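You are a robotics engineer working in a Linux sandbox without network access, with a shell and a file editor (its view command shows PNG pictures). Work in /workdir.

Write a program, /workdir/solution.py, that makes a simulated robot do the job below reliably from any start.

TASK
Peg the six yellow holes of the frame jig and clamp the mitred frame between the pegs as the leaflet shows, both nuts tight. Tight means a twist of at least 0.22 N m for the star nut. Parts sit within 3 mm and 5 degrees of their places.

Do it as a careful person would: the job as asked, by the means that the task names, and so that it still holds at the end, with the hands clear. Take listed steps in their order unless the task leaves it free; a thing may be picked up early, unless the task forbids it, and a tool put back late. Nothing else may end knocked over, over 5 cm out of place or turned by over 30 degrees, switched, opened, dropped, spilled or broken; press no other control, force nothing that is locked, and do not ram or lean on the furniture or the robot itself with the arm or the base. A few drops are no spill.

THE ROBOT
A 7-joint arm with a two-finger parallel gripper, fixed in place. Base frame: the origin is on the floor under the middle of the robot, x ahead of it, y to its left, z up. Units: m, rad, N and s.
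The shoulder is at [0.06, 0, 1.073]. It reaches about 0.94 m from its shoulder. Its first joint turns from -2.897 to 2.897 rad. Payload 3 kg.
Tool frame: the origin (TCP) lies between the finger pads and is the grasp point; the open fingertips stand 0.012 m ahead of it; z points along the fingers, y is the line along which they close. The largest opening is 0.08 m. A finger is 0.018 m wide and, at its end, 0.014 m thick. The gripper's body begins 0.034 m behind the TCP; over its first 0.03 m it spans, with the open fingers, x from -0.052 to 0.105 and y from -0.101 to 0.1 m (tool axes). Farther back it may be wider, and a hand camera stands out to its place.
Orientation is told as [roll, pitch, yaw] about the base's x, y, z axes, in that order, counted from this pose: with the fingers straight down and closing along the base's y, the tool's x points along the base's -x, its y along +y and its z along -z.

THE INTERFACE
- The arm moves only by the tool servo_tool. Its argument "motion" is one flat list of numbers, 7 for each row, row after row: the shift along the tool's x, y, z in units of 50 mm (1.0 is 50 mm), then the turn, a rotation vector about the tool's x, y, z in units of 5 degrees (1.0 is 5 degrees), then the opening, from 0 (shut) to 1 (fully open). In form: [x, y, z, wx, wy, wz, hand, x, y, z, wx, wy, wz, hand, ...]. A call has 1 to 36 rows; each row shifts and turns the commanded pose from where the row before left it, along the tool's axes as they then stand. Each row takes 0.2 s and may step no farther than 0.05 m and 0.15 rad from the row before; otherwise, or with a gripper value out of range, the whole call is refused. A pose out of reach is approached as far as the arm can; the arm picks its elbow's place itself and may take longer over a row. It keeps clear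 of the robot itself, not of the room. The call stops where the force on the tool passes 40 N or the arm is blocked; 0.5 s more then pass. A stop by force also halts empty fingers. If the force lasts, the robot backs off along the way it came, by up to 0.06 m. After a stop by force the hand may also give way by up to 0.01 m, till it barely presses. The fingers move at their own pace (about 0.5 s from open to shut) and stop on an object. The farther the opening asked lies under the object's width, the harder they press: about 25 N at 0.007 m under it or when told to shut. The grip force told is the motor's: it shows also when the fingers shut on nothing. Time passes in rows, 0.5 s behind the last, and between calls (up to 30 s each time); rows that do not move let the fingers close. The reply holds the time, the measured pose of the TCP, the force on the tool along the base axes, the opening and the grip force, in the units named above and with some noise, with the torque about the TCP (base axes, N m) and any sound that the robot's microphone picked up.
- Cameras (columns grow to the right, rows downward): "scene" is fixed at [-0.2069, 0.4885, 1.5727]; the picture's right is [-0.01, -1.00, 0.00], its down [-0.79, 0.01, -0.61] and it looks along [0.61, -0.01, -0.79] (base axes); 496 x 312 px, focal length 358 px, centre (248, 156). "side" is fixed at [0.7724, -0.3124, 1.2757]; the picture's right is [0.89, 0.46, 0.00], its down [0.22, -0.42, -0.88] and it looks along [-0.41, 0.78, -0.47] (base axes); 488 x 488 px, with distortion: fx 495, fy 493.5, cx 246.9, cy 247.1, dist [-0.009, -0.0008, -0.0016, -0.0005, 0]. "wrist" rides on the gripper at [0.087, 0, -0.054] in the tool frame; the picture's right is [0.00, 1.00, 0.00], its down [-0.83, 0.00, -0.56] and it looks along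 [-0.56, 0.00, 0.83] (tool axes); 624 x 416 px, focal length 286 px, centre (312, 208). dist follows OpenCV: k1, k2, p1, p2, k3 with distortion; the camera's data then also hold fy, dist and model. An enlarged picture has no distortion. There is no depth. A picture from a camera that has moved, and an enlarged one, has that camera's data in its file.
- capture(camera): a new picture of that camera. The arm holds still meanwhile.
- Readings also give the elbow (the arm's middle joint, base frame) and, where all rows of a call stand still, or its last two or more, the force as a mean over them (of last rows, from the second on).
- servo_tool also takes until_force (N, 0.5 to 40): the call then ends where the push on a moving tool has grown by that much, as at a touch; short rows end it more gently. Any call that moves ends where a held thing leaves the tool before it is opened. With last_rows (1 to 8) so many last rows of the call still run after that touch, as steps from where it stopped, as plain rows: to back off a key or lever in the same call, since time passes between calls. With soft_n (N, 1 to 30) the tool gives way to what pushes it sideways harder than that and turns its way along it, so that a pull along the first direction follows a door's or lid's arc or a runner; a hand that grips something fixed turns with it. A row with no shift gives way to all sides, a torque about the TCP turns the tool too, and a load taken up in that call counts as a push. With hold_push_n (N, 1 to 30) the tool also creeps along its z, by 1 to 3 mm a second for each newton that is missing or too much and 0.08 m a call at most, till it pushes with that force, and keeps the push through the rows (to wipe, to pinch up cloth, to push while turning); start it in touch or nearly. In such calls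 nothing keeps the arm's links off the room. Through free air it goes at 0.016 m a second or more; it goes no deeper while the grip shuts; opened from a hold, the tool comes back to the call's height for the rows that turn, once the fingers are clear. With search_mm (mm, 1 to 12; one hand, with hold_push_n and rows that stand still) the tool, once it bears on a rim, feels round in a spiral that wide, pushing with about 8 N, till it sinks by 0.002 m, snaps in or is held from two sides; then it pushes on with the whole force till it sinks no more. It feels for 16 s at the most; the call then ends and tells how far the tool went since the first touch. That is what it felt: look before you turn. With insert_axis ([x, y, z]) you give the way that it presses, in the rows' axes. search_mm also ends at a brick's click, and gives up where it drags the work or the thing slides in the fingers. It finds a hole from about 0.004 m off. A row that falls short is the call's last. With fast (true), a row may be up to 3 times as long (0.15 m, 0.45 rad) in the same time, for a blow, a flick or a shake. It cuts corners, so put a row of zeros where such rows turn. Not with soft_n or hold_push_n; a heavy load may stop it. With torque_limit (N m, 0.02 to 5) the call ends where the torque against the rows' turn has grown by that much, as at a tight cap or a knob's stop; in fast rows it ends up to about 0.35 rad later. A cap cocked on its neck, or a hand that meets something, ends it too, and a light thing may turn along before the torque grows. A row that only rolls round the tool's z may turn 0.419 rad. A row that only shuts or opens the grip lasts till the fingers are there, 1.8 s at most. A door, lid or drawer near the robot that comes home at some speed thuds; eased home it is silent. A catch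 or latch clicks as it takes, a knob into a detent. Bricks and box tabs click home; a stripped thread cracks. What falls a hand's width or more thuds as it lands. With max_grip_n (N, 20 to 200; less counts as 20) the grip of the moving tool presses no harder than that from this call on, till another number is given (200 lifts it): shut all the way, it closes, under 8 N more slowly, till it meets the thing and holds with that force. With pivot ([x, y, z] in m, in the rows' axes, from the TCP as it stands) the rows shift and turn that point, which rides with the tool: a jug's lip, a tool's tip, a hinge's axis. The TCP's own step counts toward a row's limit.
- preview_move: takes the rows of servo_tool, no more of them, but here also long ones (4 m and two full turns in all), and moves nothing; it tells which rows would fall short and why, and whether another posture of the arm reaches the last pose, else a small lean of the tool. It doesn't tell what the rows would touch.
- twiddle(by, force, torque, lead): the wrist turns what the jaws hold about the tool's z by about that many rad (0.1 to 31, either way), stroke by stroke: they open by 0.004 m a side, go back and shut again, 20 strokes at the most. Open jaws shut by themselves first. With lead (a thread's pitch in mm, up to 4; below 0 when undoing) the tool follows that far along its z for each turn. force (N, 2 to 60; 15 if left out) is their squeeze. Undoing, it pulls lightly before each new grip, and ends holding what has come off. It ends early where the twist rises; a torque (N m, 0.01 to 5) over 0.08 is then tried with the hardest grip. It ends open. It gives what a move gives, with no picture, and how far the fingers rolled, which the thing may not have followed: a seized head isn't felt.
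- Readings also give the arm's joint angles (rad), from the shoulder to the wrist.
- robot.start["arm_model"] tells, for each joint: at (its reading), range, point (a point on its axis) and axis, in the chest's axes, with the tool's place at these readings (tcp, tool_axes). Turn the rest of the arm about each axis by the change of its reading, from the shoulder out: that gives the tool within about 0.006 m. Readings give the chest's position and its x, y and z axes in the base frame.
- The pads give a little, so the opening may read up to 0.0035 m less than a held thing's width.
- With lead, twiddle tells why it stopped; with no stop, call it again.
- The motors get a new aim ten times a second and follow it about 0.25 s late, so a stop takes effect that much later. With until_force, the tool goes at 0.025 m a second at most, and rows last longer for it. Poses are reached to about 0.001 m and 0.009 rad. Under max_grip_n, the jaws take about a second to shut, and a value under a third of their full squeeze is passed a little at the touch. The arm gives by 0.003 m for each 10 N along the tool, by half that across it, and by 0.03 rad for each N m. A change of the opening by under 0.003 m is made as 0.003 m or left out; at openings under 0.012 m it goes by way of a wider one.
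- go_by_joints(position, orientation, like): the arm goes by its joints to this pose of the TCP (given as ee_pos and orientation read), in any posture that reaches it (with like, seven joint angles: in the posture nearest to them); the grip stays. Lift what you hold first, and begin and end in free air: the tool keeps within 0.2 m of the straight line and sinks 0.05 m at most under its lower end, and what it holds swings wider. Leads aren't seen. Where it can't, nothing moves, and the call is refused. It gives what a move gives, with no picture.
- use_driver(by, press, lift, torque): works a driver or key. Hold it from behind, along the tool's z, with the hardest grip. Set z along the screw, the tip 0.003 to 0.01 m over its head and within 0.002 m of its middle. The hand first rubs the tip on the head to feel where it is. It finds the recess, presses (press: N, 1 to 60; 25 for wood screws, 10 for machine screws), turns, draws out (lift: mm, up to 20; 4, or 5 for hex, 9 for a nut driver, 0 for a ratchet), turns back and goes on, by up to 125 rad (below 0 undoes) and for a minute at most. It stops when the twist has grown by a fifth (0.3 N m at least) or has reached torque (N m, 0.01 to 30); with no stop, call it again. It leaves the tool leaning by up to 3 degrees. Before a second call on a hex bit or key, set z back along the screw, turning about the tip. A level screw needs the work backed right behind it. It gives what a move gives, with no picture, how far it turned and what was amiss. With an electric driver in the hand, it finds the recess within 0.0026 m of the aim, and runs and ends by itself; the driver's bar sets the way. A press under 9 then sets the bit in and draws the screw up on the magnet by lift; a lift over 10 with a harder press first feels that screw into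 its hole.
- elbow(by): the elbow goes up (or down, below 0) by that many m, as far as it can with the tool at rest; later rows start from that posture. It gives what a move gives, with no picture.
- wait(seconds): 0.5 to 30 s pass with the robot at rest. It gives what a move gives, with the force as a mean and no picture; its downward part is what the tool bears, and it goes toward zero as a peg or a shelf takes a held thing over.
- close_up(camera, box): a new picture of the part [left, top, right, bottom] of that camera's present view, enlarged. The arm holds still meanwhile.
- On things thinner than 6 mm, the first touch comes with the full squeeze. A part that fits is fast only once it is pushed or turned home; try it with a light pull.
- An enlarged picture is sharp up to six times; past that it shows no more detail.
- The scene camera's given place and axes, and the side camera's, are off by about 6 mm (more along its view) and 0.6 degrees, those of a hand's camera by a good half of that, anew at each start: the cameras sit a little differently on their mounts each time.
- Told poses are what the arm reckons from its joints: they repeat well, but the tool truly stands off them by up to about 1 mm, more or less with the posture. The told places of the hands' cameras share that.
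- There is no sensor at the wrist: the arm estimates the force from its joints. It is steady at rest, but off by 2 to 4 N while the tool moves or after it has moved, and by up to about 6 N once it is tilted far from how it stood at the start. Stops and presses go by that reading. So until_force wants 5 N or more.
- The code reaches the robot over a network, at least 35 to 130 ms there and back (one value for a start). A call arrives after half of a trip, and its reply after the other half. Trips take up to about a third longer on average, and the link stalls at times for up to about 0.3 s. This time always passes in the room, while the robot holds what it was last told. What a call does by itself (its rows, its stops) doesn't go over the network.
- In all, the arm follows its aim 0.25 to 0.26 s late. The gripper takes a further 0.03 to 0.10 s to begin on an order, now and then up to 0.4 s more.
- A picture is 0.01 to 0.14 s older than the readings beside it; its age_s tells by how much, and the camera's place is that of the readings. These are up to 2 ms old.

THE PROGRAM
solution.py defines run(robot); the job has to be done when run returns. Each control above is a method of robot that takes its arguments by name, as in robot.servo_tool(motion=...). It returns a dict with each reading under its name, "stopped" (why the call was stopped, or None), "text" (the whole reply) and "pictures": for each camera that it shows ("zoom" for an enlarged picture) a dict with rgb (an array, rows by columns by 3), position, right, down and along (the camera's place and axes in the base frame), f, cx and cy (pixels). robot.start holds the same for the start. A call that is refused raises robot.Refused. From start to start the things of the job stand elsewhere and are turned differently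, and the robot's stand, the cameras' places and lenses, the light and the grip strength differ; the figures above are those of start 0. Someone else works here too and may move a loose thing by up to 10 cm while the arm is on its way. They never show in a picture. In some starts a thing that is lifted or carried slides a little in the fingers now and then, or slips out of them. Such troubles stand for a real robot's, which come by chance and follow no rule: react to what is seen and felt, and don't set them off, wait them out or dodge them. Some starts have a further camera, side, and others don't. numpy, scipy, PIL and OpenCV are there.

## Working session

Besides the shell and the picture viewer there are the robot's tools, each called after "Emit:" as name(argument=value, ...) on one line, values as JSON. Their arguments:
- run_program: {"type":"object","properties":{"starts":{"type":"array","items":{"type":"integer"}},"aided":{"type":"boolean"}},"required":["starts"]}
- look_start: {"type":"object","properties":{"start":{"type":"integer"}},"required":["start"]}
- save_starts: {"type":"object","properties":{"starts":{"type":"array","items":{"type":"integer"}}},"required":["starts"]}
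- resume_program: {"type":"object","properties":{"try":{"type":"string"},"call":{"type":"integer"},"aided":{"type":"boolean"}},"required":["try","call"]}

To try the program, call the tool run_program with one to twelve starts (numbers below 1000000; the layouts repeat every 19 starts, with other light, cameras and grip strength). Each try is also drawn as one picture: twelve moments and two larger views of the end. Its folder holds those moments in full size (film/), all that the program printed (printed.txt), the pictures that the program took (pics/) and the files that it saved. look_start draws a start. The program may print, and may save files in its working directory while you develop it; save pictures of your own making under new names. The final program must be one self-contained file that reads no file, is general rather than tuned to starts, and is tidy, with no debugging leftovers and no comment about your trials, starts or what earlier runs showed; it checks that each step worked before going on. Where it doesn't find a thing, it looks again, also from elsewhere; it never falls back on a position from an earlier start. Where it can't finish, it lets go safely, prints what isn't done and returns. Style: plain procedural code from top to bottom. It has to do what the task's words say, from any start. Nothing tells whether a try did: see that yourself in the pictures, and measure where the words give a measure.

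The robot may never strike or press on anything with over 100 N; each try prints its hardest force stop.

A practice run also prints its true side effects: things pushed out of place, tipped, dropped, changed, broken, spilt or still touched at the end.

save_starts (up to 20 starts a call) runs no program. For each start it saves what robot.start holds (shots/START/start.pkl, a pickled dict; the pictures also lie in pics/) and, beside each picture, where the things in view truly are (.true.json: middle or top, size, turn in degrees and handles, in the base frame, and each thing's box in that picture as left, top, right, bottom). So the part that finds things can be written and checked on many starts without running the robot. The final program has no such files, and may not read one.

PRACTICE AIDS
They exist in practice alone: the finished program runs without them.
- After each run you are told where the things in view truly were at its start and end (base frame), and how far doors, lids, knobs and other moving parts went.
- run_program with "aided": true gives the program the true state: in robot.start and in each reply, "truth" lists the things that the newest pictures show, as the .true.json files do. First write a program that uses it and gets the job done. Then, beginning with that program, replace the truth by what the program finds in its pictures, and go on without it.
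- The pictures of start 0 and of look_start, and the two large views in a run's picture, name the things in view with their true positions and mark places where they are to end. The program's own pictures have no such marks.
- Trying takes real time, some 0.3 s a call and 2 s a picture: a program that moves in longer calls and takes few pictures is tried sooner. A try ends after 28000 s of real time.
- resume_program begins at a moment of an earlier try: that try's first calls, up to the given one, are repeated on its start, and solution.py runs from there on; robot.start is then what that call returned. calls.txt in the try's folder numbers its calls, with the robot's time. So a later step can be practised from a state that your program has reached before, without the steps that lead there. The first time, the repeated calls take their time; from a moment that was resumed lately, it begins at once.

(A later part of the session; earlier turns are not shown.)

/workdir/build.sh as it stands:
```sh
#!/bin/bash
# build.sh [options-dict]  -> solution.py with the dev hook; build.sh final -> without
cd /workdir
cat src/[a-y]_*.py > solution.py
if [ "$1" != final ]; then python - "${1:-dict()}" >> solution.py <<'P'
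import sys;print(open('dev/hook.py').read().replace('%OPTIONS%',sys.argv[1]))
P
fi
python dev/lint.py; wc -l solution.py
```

```bash
cd /workdir; cat src/i_look.py
```

```text
# ---------------------------------------------------------------- going about the bench

def forget(part):
    world["parts"] = [other for other in world["parts"] if other is not part]


def give_up_on(part):
    """Forget a part that was not as it seemed, and trust later sightings at its place less."""
    world["doubts"].append(part["frame"][:3, 3])
    forget(part)


def check_hold():
    part = arm["held"]
    if part and arm["opening"] < grip_width(part["kind"], part["grip"]) - 0.008:
        arm["held"] = None
        forget(part)
        raise Trouble(f"the {part['kind']} slipped out of the fingers")


def go(*goals, **options):
    """A move that must not meet anything."""
    arrived = move(*goals, **options)
    if not arrived and not arm["reply"]["stopped"] and np.linalg.norm((arm["pose"] - goals[-1])[:3]) < 0.02:
        arrived = move(goals[-1], rest=1)
    if not arrived:
        move(rest=2)
    check_hold()
    if not arrived:
        world["knocks"].append(np.array(goals[-1]))
        raise Trouble("the arm did not get through")


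def way_cost(way, points, maps):
    cost = 0
    for start, goal in zip(way, way[1:]):
        count = math.ceil(max(np.linalg.norm((goal - start)[:3]) / 0.015, np.linalg.norm((goal - start)[3:]) / 0.12))
        for pose in np.linspace(start, goal, count + 1)[:-1]:
            gap = gaps(apply(tool_frame(pose), points), maps)
            cost += 60 * max(0, 0.014 - gap["wide"]) + 6 * max(0, 0.005 - gap["top"])
            cost += (spare_reach(pose) < 0.004) + 0.2 * max(0, 0.35 - spare_bend(pose))
    return cost


def right_the_arm():
    """As the arm works its elbow drifts sideways, and it may wind itself round the shoulder or the wrist. Undo that."""
    robot, (_, lift, swivel, _, twist, *_) = arm["robot"], arm["reply"]["joint angles"]
    if abs(math.sin(lift) * math.sin(swivel)) > ELBOW_LEAN and abs(twist) < WOUND_UP:
        note(robot.elbow(by=0.2))
    if np.abs(arm["reply"]["joint angles"])[[2, 4]].max() > WOUND_UP:
        place = apply(world["jig"], [0, -0.04, 0.22])
        pose, hinge = np.r_[place, 0, 0, azimuth(place)], level_frame(*arm["shoulder"], azimuth(arm["aim"]))
        swing = max(0, place[2] - 0.05 - arm["aim"][2]) / np.linalg.norm((arm["aim"][:3] - arm["shoulder"])[:2])
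        move(tool_pose(hinge @ nudge([0, 0, 0, 0, -0.85 * swing, 0]) @ inverse(hinge) @ tool_frame(arm["aim"]), arm["aim"][5]))
        if abs(twist) < WOUND_UP:
            move(pose)
            note(robot.elbow(by=0.2))
        with contextlib.suppress(robot.Refused):
            note(robot.go_by_joints(position=place.tolist(), orientation=pose[3:].tolist(),
                                    like=[azimuth(place), 0, 0, 2, 0, 1, 0]))
        arm["aim"] = arm["pose"].copy()
    check_hold()


def travel(goal, hand=None):
    """Go to a pose over what stands on the bench: as low as is safe, and drawn back from the leaflet if need be."""
    right_the_arm()
    start, maps, part = arm["aim"], height_maps(), arm["held"]
    points = hand_points(max(arm["opening"], hand or 0))
    if part:
        points = np.r_[points, apply(inverse(part["grip"]), SHAPES[part["kind"]]["points"] - [0, 0, 0.006])]
    best = math.inf, None
    for height, pull in itertools.product((0, 0.06, 0.075, 0.09, 0.105, 0.13, 0.17, 0.23), (0, 0.06, 0.14)):
        ends = [at_height(pose, max(pose[2], world["jig"][2, 3] + height)) for pose in (start, goal)]
        back = np.r_[-pull * world["jig"][:3, 1], 0, 0, 0]
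        way = [ends[0], ends[0] + back, ends[1] + back, ends[1]] if pull else ends
        cost = 2 * (height + pull)
        if cost < best[0]:
            best = min(best, (cost + way_cost(way, points, maps), way), key=lambda option: option[0])
    way = [*best[1], goal]
    corners = [pose for before, pose in zip([start, *way], way) if np.abs(pose - before).max() > 1e-4] or [goal]
    go(*np.repeat(corners, 2, axis=0), hand=hand)


# ---------------------------------------------------------------- looking about

def first_sight():
    """A rough frame of the jig: from the first pictures, or else from views round the robot."""
    views = [view_of(picture, camera == "wrist") for camera, picture in arm["robot"].start["pictures"].items()]
    start = arm["aim"].copy()
    for swing in (0, 0.45, 0.9, 0.2, -0.45, -0.9, None):
        jig, rings = max(map(jig_from_rings, views), key=lambda sight: sight[1])
        if rings >= 4:
            return jig
        if swing is not None:
            bearing = azimuth(start) + swing
            place = arm["shoulder"][:2] + 0.45 * np.array([math.cos(bearing), math.sin(bearing)])
            go(np.r_[place, start[2], 0, 0, bearing], rest=1)
            views = [capture(), capture("scene")]
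    raise Trouble("the jig is nowhere to be seen")


def survey_views(jig, aside, carry):
    """Pictures of the jig and of the bench round it; aside turns each view by that angle."""
    views = []
    for x, y, distance, turn, pitch in SURVEY:
        pose = viewpoint(apply(jig, [x, y, -0.03]), distance, heading(jig) + math.pi / 2 + turn + aside,
                         np.arange(pitch, -0.4, -0.1))
        if pose is not None:
            carry(pose, hand=FULL_OPENING)
            views.append(capture())
    return views


def survey():
    """Find the jig, the true seat of the hand camera, the parts, and what else stands about."""
    def straight(pose, hand):
        go(pose, hand=hand, rest=1)

    jig = first_sight()
    views = survey_views(jig, 0, straight)
    jig, arm["mount"] = calibrate(views, jig)
    for view in views:
        view["camera"] = view["told"] @ arm["mount"]
    world.update(jig=jig, parts=[])
    learn_wood(views)
    find_parts(views, 0.8, False)
    for aside, least in ((0.3, 0.77), (-0.3, 0.68)):
        if any(map(missing, SHAPES)):
            views = survey_views(jig, aside, straight)
            review(views, least, False)
    learn_rack()
    learn_clutter(views)


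def confirm(part, views, within=0.02):
    """Bring the frame of a resting part up to date. Tells whether the views show it within this way of where it was."""
    if part["astray"]:
        merit, matrix = judge_fallen(views, part["kind"], part["frame"], ground_map(part))
    else:
        merit, matrix = judge(views, part["kind"], part["frame"], known_solids(part), (8, 4, 2))
    there = merit > (FAINT if part["astray"] else LIKELY) and np.linalg.norm((matrix - part["frame"])[:3, 3]) < within
    if there:
        part["frame"] = matrix
    return there


def review(views, least=LIKELY, toppled=True):
    """Forget the loose parts that are not where they were, and find the missing ones."""
    for part in world["parts"]:
        near = views_of(views, part["frame"]) if part["seat"] is None else []
        if near and likeness(near, part["kind"], part["frame"], known_solids(part))[1] > 0.6 and not confirm(part, near):
            forget(part)
    find_parts(views, least, toppled)


def views_round(point, distance, count):
    """Pictures of a place from up to this many sides."""
    maps, options, views = height_maps(), [], []
    for turn in (0, 0.9, -0.9, 1.6, -1.6):
        pose = viewpoint(point, distance, azimuth(point) + turn, np.arange(0.35, -0.4, -0.1))
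        if pose is not None:
            options.append((crowding(apply(tool_frame(raised(pose, -0.02)), hand_points(FULL_OPENING)), maps) + 0.1 * abs(turn), pose))
    for cost, pose in sorted(options, key=lambda option: option[0])[:count]:
        if cost < 2:
            travel(pose, FULL_OPENING)
            views.append(capture())
    return views


def adopt(sighted, least):
    """Add to the known parts the best of these sightings that have this merit, as far as their kind is missing."""
    for merit, part in sorted(sighted, key=lambda entry: -entry[0]):
        if merit > least and missing(part["kind"]) and not any(
                np.linalg.norm((part["frame"] - other["frame"])[:3, 3]) < 0.012 for other in world["parts"]):
            world["parts"].append(part)


def look_for_fallen(point, sighted):
    """Look at a place from all sides for missing parts. Clear sightings are adopted, the others kept in the list."""
    views = views_round(np.r_[point[:2], world["jig"][2, 3] - 0.01], 0.27, 5) if any(map(missing, SHAPES)) else []
    for kind in filter(missing, SHAPES) if len(views) > 1 else ():
        merit, matrix = fallen_sighting(views, kind, point[:3])
        sighted.append((merit, dict(kind=kind, frame=matrix, seat=None, astray=True)))
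        adopt(sighted, CLEAR)


def look_again(point):
    """Look over the bench near a point. While a part is missing, look on top of things too, and farther, and less strictly."""
    views, sighted = views_round(np.r_[point[:2], world["jig"][2, 3] - 0.03], 0.3, 3), []
    review(views, SURE)
    look_for_fallen(point, sighted)
    find_parts(views, LIKELY, True)
    for aside, least, x in ((0, 0.8, 0), (-0.3, LIKELY, -0.2), (0.3, LIKELY, 0.2)):
        if any(map(missing, SHAPES)):
            review(survey_views(world["jig"], aside, travel), least)
            look_for_fallen(apply(world["jig"], [x, 0, 0]), sighted)
            adopt([entry for entry in sighted if entry[1]["kind"] in ROUND], 0.62)
    adopt(sighted, FAINT + 0.05)


def look_at_hold(part):
    """See how the part sits in the fingers. Gives the jig's frame as the same picture shows it."""
    view, kind = capture(), part["kind"]
    expected, tube = view["tool"] @ inverse(part["grip"]), kind.endswith("tube")

    def fit(start, spread, lengthwise=1.0):
        about = view["tool"] @ nudge(start)
        matrix, support, _ = fit_part([view], kind, about @ inverse(part["grip"]), about, spread, (7, 4, 2), (), lengthwise)
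        ends = end_support([view], kind, matrix, ()) if tube else None
        return support if ends is None else (2 * support + ends) / 3, matrix

    def slid(x, z, pitch):
        merit, matrix = fit([x, 0, z, 0, pitch, 0], [0.003, 0.0004, 0.003, 0.003, 0.05, 0.003])
        return merit - 3 * displacement(kind, matrix, expected), matrix

    merit, matrix = fit(np.zeros(6), [0.0012, 0.0004, 0.0008, 0.003, 0.01, 0.003], 0.005 if tube else 1)
    merit = slid(0, 0, 0)[0] if tube else merit
    if merit < 0.75:
        starts = itertools.product((0, -0.006, 0.006, -0.012, 0.012), (0, 0.006), (0, -0.12, 0.12, -0.25, 0.25))
        best, moved = max(itertools.starmap(slid, starts), key=lambda entry: entry[0])
        if best > max(merit + 0.08, 0.6):
            matrix = moved
    part["grip"] = inverse(matrix) @ view["tool"]
    return jig_in(view, solids_of(kind, matrix))


def jig_in(view, solids):
    """The jig's frame as one picture shows it; it differs a little with the arm's posture."""
    spread = [0.001] * 3 + [0.002] * 3
    jig, support, samples = fit_shape([view], world["jig"], jig_edges, spread, (5, 3, 2), known_solids()[2:] + solids)
    return jig if support * samples > 25 else world["jig"]


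def displacement(kind, one, other):
    """How far the farthest point of a part lies from itself in two frames."""
    points = SHAPES[kind]["points"]
    return np.linalg.norm(apply(one, points) - apply(other, points), axis=1).max()
```

```bash
cd /workdir; cat src/j_act.py; ./build.sh "dict()"
```

```text
# ---------------------------------------------------------------- handling a part

def feel_down(*goals):
    """Move slowly through the poses, the last bit slower still, and stop at a touch. Tells whether there was none."""
    before, last = [arm["aim"], *goals][-2:]
    way = np.linalg.norm((last - before)[:3])
    creep = [last + (before - last) * left / way for left in (0.006, 0.004, 0.002) if left < way]
    arrived = move(*goals[:-1], *creep, last, step=0.005, until_force=TOUCH, pressing=True)
    check_hold()
    return arrived


def downward():
    return (tool_frame(arm["pose"])[:3, :3].T @ [0, 0, -1]).tolist()


def press_down(rows, **options):
    """Bear straight down for a while, so that a part that has caught or is aslant in the fingers settles."""
    move(rest=rows, insert_axis=downward(), pressing=True, **options)
    arm["aim"] = arm["pose"].copy()
    check_hold()


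def came_down(pose, slack):
    """Tells whether the tool has come to within this slack of a pose's height, if need be by pressing."""
    if arm["pose"][2] > pose[2] + slack:
        press_down(8, hold_push_n=SETTLE)
    return arm["pose"][2] < pose[2] + slack


def rise():
    go(raised(arm["aim"], HOVER), step=0.025)


def approach(part, offset, opening):
    """Come over a loose part and look at it closely. Gives the pose of the tool at this offset from it."""
    travel(raised(tool_pose(part["frame"] @ offset), HOVER), opening)
    if not confirm(part, [capture()], 0.004):
        if not confirm(part, views_round(part["frame"][:3, 3], 0.25, 3), 0.004):
            give_up_on(part)
            raise Trouble(f"the {part['kind']} is not where it was")
        travel(raised(tool_pose(part["frame"] @ offset), HOVER), opening)
    pose = tool_pose(part["frame"] @ offset, arm["aim"][5])
    go(raised(pose, HOVER - 0.01))
    return pose


def pick(part, grip, opening):
    kind = part["kind"]
    pose = approach(part, grip, opening)
    if not feel_down(pose):
        world["knocks"].append(pose)
        rise()
        raise Trouble(f"the fingers came down on something at the {kind}")
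    if part["astray"]:
        move(hand=0, rest=5, soft_n=TOUCH, pressing=True)
        arm["aim"] = arm["pose"].copy()
    set_fingers(0)
    if abs(arm["opening"] - grip_width(kind, grip)) > 0.004:
        world["knocks"].append(pose)
        give_up_on(part)
        set_fingers(opening)
        rise()
        raise Trouble(f"the fingers did not close on the {kind}")
    off = inverse(part["frame"] @ grip) @ tool_frame(arm["pose"])
    part.update(grip=grip @ nudge([off[0, 3], 0, off[2, 3], 0, off[0, 2], 0]), home=part["frame"], frame=None, seat=None)
    arm["held"] = part
    rise()


def let_go(part, matrix, seat=None):
    part.update(frame=matrix, seat=seat, astray=False)
    arm["held"] = None
    set_fingers(max(arm["opening"], grip_width(part["kind"], part["grip"]) + RELEASE_PLAY))
    rise()


def carrying_pose(part, matrix, step=(0, 0, 0, 0, 0, 0)):
    """The pose that brings the held part to a frame, or to this step from it."""
    return tool_pose(matrix @ nudge(step) @ part["grip"], arm["aim"][5])


def put_down(part, matrix):
    travel(raised(tool_pose(matrix @ part["grip"]), HOVER))
    look_at_hold(part)
    pose = carrying_pose(part, matrix)
    go(raised(pose, HOVER - 0.01))
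    feel_down(raised(pose, -0.001))
    if not came_down(pose, 0.007):
        world["knocks"].append(pose)
        rise()
        raise Trouble(f"something is in the way where the {part['kind']} was to be put down")
    let_go(part, matrix)


def spot_for(part, grip, rotation, maps, near):
    """A place on the bench where a part that is held and turned so can be put down and then be handled well, or None."""
    kind, best = part["kind"], (6, None)
    spots = (matrix for matrix in resting_spots(kind, resting_frame(kind, rotation), maps, near)
             if pose_cost(matrix @ grip, grip_width(kind, grip) + RELEASE_PLAY, maps) < 1.2)
    for matrix in itertools.islice(spots, 40):
        best = min(best, (best_grip(dict(kind=kind, frame=matrix), maps, True)[0], matrix), key=lambda option: option[0])
        if best[0] < 1.3:
            break
    return best[1]


def drag(part, tools):
    """Press the fingertips on a part and slide it by moving them through these frames."""
    pose = approach(part, inverse(part["frame"]) @ tools[0], DRAG_OPENING)
    forget(part)
    slid = feel_down(raised(pose, 0.003))
    if slid:
        press_down(8, hold_push_n=PRESS)
        way = [arm["aim"] + np.r_[(tool - tools[0])[:3, 3], 0, 0, 0] for tool in tools[1:]]
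        slid = arm["pose"][2] > pose[2] - 0.004 and move(*way, step=0.003, hold_push_n=PRESS, insert_axis=downward(), pressing=True)
    if not slid:
        world["knocks"].append(pose)
    arm["aim"] = arm["pose"].copy()
    rise()
    look_again(arm["pose"])


def roll_over(part, grip, opening):
    """Lay a long part flat. The hand can roll that far only beyond the bench's edge. Tells whether there was room."""
    frames = rolling_frames(part, grip, height_maps(part))
    if frames is None:
        return False
    pick(part, grip, opening)
    travel(raised(tool_pose(frames[0] @ part["grip"]), HOVER))
    poses = [carrying_pose(part, matrix) for matrix in frames[:-1]]
    go(*[raised(pose, 0.018) for pose in poses], step=0.02)
    feel_down(raised(poses[-1], -0.001))
    set_fingers(grip_width(part["kind"], grip) + 0.02)
    part.update(frame=frames[-1], astray=False)
    arm["held"] = None
    back = tool_pose(tool_frame(arm["aim"]) @ frame([0, 0, -0.035]), arm["aim"][5])
    go(back, back, raised(back, 0.13), raised(poses[0], 0.13), step=0.025)
    look_again(part["frame"][:3, 3])
    return True


def stand_up(part, grip, opening):
    """Turn a fallen round part towards upright, as far as the hand can swing over the bench. Tells whether there was room."""
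    tilt = math.acos(np.clip(part["frame"][2, 2], -1, 1))
    pitch = max(LOWEST_PITCH, tool_pose(part["frame"] @ grip)[4] - tilt)
    rotation = (tool_frame([0, 0, 0, 0, pitch, 0]) @ inverse(grip))[:3, :3]
    spot = spot_for(part, grip, rotation, height_maps(part), part["frame"][:3, 3])
    if spot is not None:
        pick(part, grip, opening)
        put_down(part, spot)
        forget(part)
        look_again(spot[:3, 3])
    return spot is not None


def bring_out(part):
    """Move a part that cannot be handled well to where it can. Tells whether there was a way."""
    maps = height_maps(part)
    cost, grip, opening = best_grip(part, maps, False)
    slides = part["kind"] not in ROUND and part["frame"][2, 3] < world["jig"][2, 3] - PLATE_HEIGHT + 0.014
    tools = best_drag(part, maps) if cost > 3 and slides else None
    if tools:
        drag(part, tools)
        return True
    spot = None if grip is None else spot_for(part, grip, lie_of(part), maps, part["frame"][:3, 3])
    if spot is not None:
        pick(part, grip, opening)
        put_down(part, spot)
    return spot is not None


# ---------------------------------------------------------------- seating a part

def lower_long_tube(part, target):
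    """Come down a little inside the two pegs, then push the tube against them. Tells whether it came down."""
    inside = carrying_pose(part, target, [0, 0.001, 0, 0, 0, 0])
    go(raised(inside, HOVER - 0.01))
    feel_down(inside)
    if not came_down(inside, 0.0055):
        return False
    beside = at_height(carrying_pose(part, target, [0, -0.0012, 0, 0, 0, 0]), arm["aim"][2] + 0.0005)
    move(beside, step=0.0008, until_force=TOUCH, pressing=True)
    return True


def lower_short_tube(part, target):
    """Dip each end in turn and push its mitre home, then let the other end follow. Tells whether the tube came down."""
    def dipped(end, along, height, tilt=0.14):
        return carrying_pose(part, target, [along * end, -0.0004, height, 0, tilt * end, 0])

    near = math.copysign(1, part["grip"][0, 3])
    ends = [end for end in (-near, near) if spare_reach(dipped(end, 0, 0.04)) > 0.004] or [near]
    go(dipped(ends[0], -0.005, 0.043))
    for end in ends:
        if end != ends[0]:
            go(dipped(-end, 0, 0.02), dipped(-end, 0, 0.032), dipped(end, -0.005, 0.032), step=0.01)
        feel_down(dipped(end, -0.005, 0.02))
        if arm["pose"][2] > dipped(end, 0, 0.024)[2]:
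            return False
        move(dipped(end, 0.0023, 0.02), step=0.0012, rest=1, pressing=True)
    bottom = dipped(end, 0.0003, -0.0005, 0)
    feel_down(dipped(end, 0.0015, 0.013, 0.01), dipped(end, 0.0005, 0.012, 0), bottom)
    return came_down(bottom, 0.006)


def lower_onto(part, target):
    """Bring a peg down into its hole, or a bridge or a nut over its stud, feeling for it if need be."""
    pose = raised(carrying_pose(part, target), THREAD_RUN * (part["kind"] == "nut"))
    go(at_height(pose, carrying_pose(part, target)[2] + HOVER - 0.015))
    feel_down(raised(pose, -0.001))
    if arm["pose"][2] > pose[2] + 0.003:
        press_down(3, hold_push_n=TOUCH, search_mm=4)
    return came_down(pose, 0.004)


def twiddle(**options):
    """Turn a nut till the wrist has a reason to stop. Gives that reason and how far the fingers rolled."""
    rolled = 0
    for _ in range(6):
        reply = note(arm["robot"].twiddle(**options))
        rolled += abs(reply["fingers rolled"])
        if reply["stopped"]:
            break
    arm.update(aim=arm["pose"].copy(), hand=arm["opening"])
    return reply["stopped"] or "", rolled


def tighten(part):
    """Run the held nut down its stud till the wrist feels it tight. One that jams early or never grips is taken off again."""
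    reason, rolled = twiddle(by=31, lead=THREAD_PITCH_MM, torque=NUT_TWIST)
    part["tight"] = "torque" in reason and rolled > LEAST_ROLL
    if not part["tight"]:
        twiddle(by=-31, lead=-THREAD_PITCH_MM, torque=2 * NUT_TWIST)
        if arm["opening"] < SHAPES["nut"]["length"] + 0.002:
            arm["hand"] = 0
            rise()
            raise Trouble("the nut did not take the thread")


def seat(part):
    """Carry the held part to its seat, put it in, and look that it is there."""
    kind, maps = part["kind"], height_maps()
    lower = {"long tube": lower_long_tube, "short tube": lower_short_tube}.get(kind, lower_onto)
    _, number, place = best_seat(kind, part["grip"], maps)
    for _ in range(3):
        if pose_cost(world["jig"] @ place @ part["grip"], SHAPES[kind]["width"] + RELEASE_PLAY, maps) == math.inf:
            break
        travel(raised(tool_pose(world["jig"] @ place @ part["grip"]), HOVER))
        before = part["grip"]
        target = look_at_hold(part) @ place
        if displacement(kind, inverse(before), inverse(part["grip"])) < 0.004:
            if lower(part, target):
                if kind == "nut":
                    tighten(part)
                let_go(part, target, number)
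                if kind != "nut":
                    check_seat(part, views_round(target[:3, 3], 0.2, 1) if kind == "long tube" else [capture()])
                return
            rise()
            if kind.endswith("tube"):
                break
    part["refusals"] = part.get("refusals", 0) + 1
    if kind == "short tube" and part["refusals"] % 2 == 0:
        loosen(*seated("long tube"))
    raise Trouble(f"the {kind} would not go into its place")


def seen_in_seat(part, views):
    """The frame of a part in or by its seat as the views show its upper half, or None.

    A tube whose mitres are both joined shows no ends and cannot slide.
    """
    def upper(_, points):
        return points[:, 2] > part["frame"][2, 3]

    kind, solids, best = part["kind"], higher(known_solids(part)[2:], part["frame"]), (FAINT, None)
    tube, slides = "tube" in kind, kind == "long tube" and len(seated("short tube")) < 2
    spread = [1e-6 if tube and not slides else 0.005, 0.005, 0.0002, 1e-6, 1e-6, 1e-6 if kind == "peg" else 0.3]
    ends = ((0, 0), (0.004, 0.004), (0, 0.005), (0.005, 0), (0.004, 0.009), (0.009, 0.004)) if tube else ((0, 0),)
    for (left, right), along in itertools.product(ends if views else (), (0, -0.005, 0.005, -0.01, 0.01) if slides else (0,)):
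        guess = part["frame"] @ level_frame(along, (left + right) / 2, 0, (right - left) / SHAPES[kind]["length"])
        matrix, support, _ = fit_part(views, kind, guess, guess, spread, (6, 3, 2), solids, in_sight=upper)
        if slides:
            support = (support + fit_part(views, kind, matrix, matrix, [1e-6] * 6, (2,), solids, 0, upper)[1]) / 2
        best = max(best, (support - 10 * displacement(kind, guess, part["frame"]), matrix), key=lambda fit: fit[0])
        if best[0] > SURE:
            break
    return best[1]


def sits_right(part, views):
    """Tells whether the views show the part in its seat."""
    matrix = seen_in_seat(part, views)
    if matrix is None:
        return False
    off = inverse(jig_in(views[0], []) @ seat_frames(part["kind"])[part["seat"]]) @ matrix
    askew = 0 if part["kind"] in ROUND else abs(off[1, 3]) + abs(off[1, 0]) * SHAPES[part["kind"]]["length"] / 2
    return np.linalg.norm(off[:2, 3]) < 0.0026 and askew < 0.0036


def loosen(*parts):
    """Count seated parts of one kind as astray, and with them the parts that lie on them or between their mitres."""
    kinds = {"long tube": ("short tube", "bridge"), "short tube": ("bridge",)}.get(parts[0]["kind"], ())
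    for part in itertools.chain(parts, *map(seated, kinds)):
        part.update(seat=None, astray=True)


def check_seat(part, views):
    """Where the views do not show a part in its seat, look from more sides; if it is not there, it counts as loose again."""
    if sits_right(part, views):
        return
    views = views_round(part["frame"][:3, 3], 0.22, 3)
    matrix = seen_in_seat(part, views)
    half_hidden = matrix is None and "tube" in part["kind"] and seated("bridge")
    if not (half_hidden or sits_right(part, views)):
        loosen(part)
        part["frame"] = matrix
        if matrix is None:
            forget(part)
        raise Trouble(f"the {part['kind']} is not in its place")


def free_bridges():
    return [bridge for bridge in seated("bridge") if all(nut["seat"] != bridge["seat"] for nut in seated("nut"))]


def check_frame():
    """Look that the tubes and bridges are still in their seats, as far as no nut clamps them yet."""
    free = free_bridges() + ([] if seated("nut") else seated("short tube") + seated("long tube"))
    views = views_round(world["jig"][:3, 3], 0.25, 3) if free else []
    for part in free:
        check_seat(part, views)


# ---------------------------------------------------------------- the job

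def fit_next(kind):
    """Seat the handiest loose part of this kind, or set it upright, or bring an awkward one out."""
    loose = [part for part in world["parts"] if part["kind"] == kind and part["seat"] is None]
    loose = [part for part in loose if part["astray"]] or loose
    if not loose:
        raise Trouble(f"a {kind} is missing")
    (cost, *plan), part = min(((best_grip(part, height_maps(part), True), part) for part in loose), key=lambda entry: entry[0][0])
    if cost > 4 and any(map(bring_out, loose)):
        return
    if cost == math.inf:
        in_frame = (np.abs(apply(inverse(world["jig"]), part["frame"][:3, 3])) < [0.07, 0.045, 0.04]).all()
        if in_frame and free_bridges():
            loosen(*free_bridges())
        else:
            give_up_on(part)
        raise Trouble(f"there is no way to grip a {kind}")
    if seats_at_once(part):
        pick(part, *plan)
        seat(part)
    elif not (stand_up if kind in ROUND else roll_over)(part, *plan):
        raise Trouble(f"there is no room to set a {kind} upright")


def empty_hand():
    part = arm["held"]
    if part:
        spot = spot_for(part, part["grip"], lie_of(dict(part, frame=part["home"])), height_maps(), arm["pose"])
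        put_down(part, part["home"] if spot is None else spot)


def next_step():
    """Take a part that has gone astray off the work, or check the work, or go on with the first kind that is not done."""
    kind = next(filter(free_seats, SHAPES))
    strays = [part for part in world["parts"] if part["astray"] and not (part["kind"] == kind and kind in ROUND)]
    if strays:
        strays.sort(key=lambda part: -part["frame"][2, 3] - 0.004 * (part["kind"] == "short tube"))
        if not any(map(bring_out, strays)):
            give_up_on(strays[0])
            raise Trouble(f"there is no way to take up a {strays[0]['kind']} that has gone astray")
    elif world["checked"] != kind:
        check_frame()
        world["checked"] = kind
    else:
        fit_next(kind)


def recover():
    """After a trouble: get clear, put down what is held, and see how things lie now."""
    place = arm["pose"].copy()
    if place[2] < world["jig"][2, 3] + 0.07:
        move(raised(arm["aim"], HOVER), step=0.025)
    empty_hand()
    look_again(place)
    world["checked"] = None


def assemble():
    """Take step after step till all parts are seated, or till too many steps have brought no headway."""
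    fewest, idle, troubled = math.inf, 0, False
    while idle <= PATIENCE and any(map(free_seats, SHAPES)):
        try:
            if troubled:
                recover()
            troubled = False
            next_step()
        except (Trouble, arm["robot"].Refused) as trouble:
            print(f"Trying again: {trouble}.")
            troubled = True
        left = sum(len(free_seats(kind)) for kind in SHAPES)
        fewest, idle = min(fewest, left), 0 if left < fewest else idle + 1


def shortcomings():
    """What is not as the job asks, by a last look from three sides and by what the wrist felt at the nuts."""
    views, faults = views_round(world["jig"][:3, 3], 0.25, 3), []
    for kind in SHAPES:
        count = sum(sits_right(part, views) for part in seated(kind))
        if count < SHAPES[kind]["count"]:
            faults.append(f"{count} of {SHAPES[kind]['count']} {kind}s are seen in place")
    return faults + ["a nut is not tight" for nut in seated("nut") if not nut["tight"]]


def run(robot):
    meet_robot(robot)
    try:
        survey()
        assemble()
        empty_hand()
        faults = shortcomings()
    except (Trouble, robot.Refused) as trouble:
        faults = [str(trouble)]
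    if arm["held"]:
        home = tool_pose(arm["held"]["home"] @ arm["held"]["grip"])
        move(at_height(arm["aim"], home[2] + 0.12), raised(home, 0.12))
        move(at_height(arm["aim"], home[2] - 0.002), step=0.005, until_force=TOUCH)
        set_fingers(arm["opening"] + RELEASE_PLAY)
    move(at_height(arm["aim"], max(arm["aim"][2], robot.start["ee_pos"][2] - 0.08)))
    print(f"Not done: {'; '.join(faults)}." if faults else "The frame is clamped in the jig and both nuts are tight.")
shadows jig_from_rings {'misses'}
shadows trace {'pick'}
shadows best_seat {'seat'}
shadows rolling_frames {'footing'}
shadows fallen_sighting {'seat'}
shadows let_go {'seat'}
2082 solution.py
```

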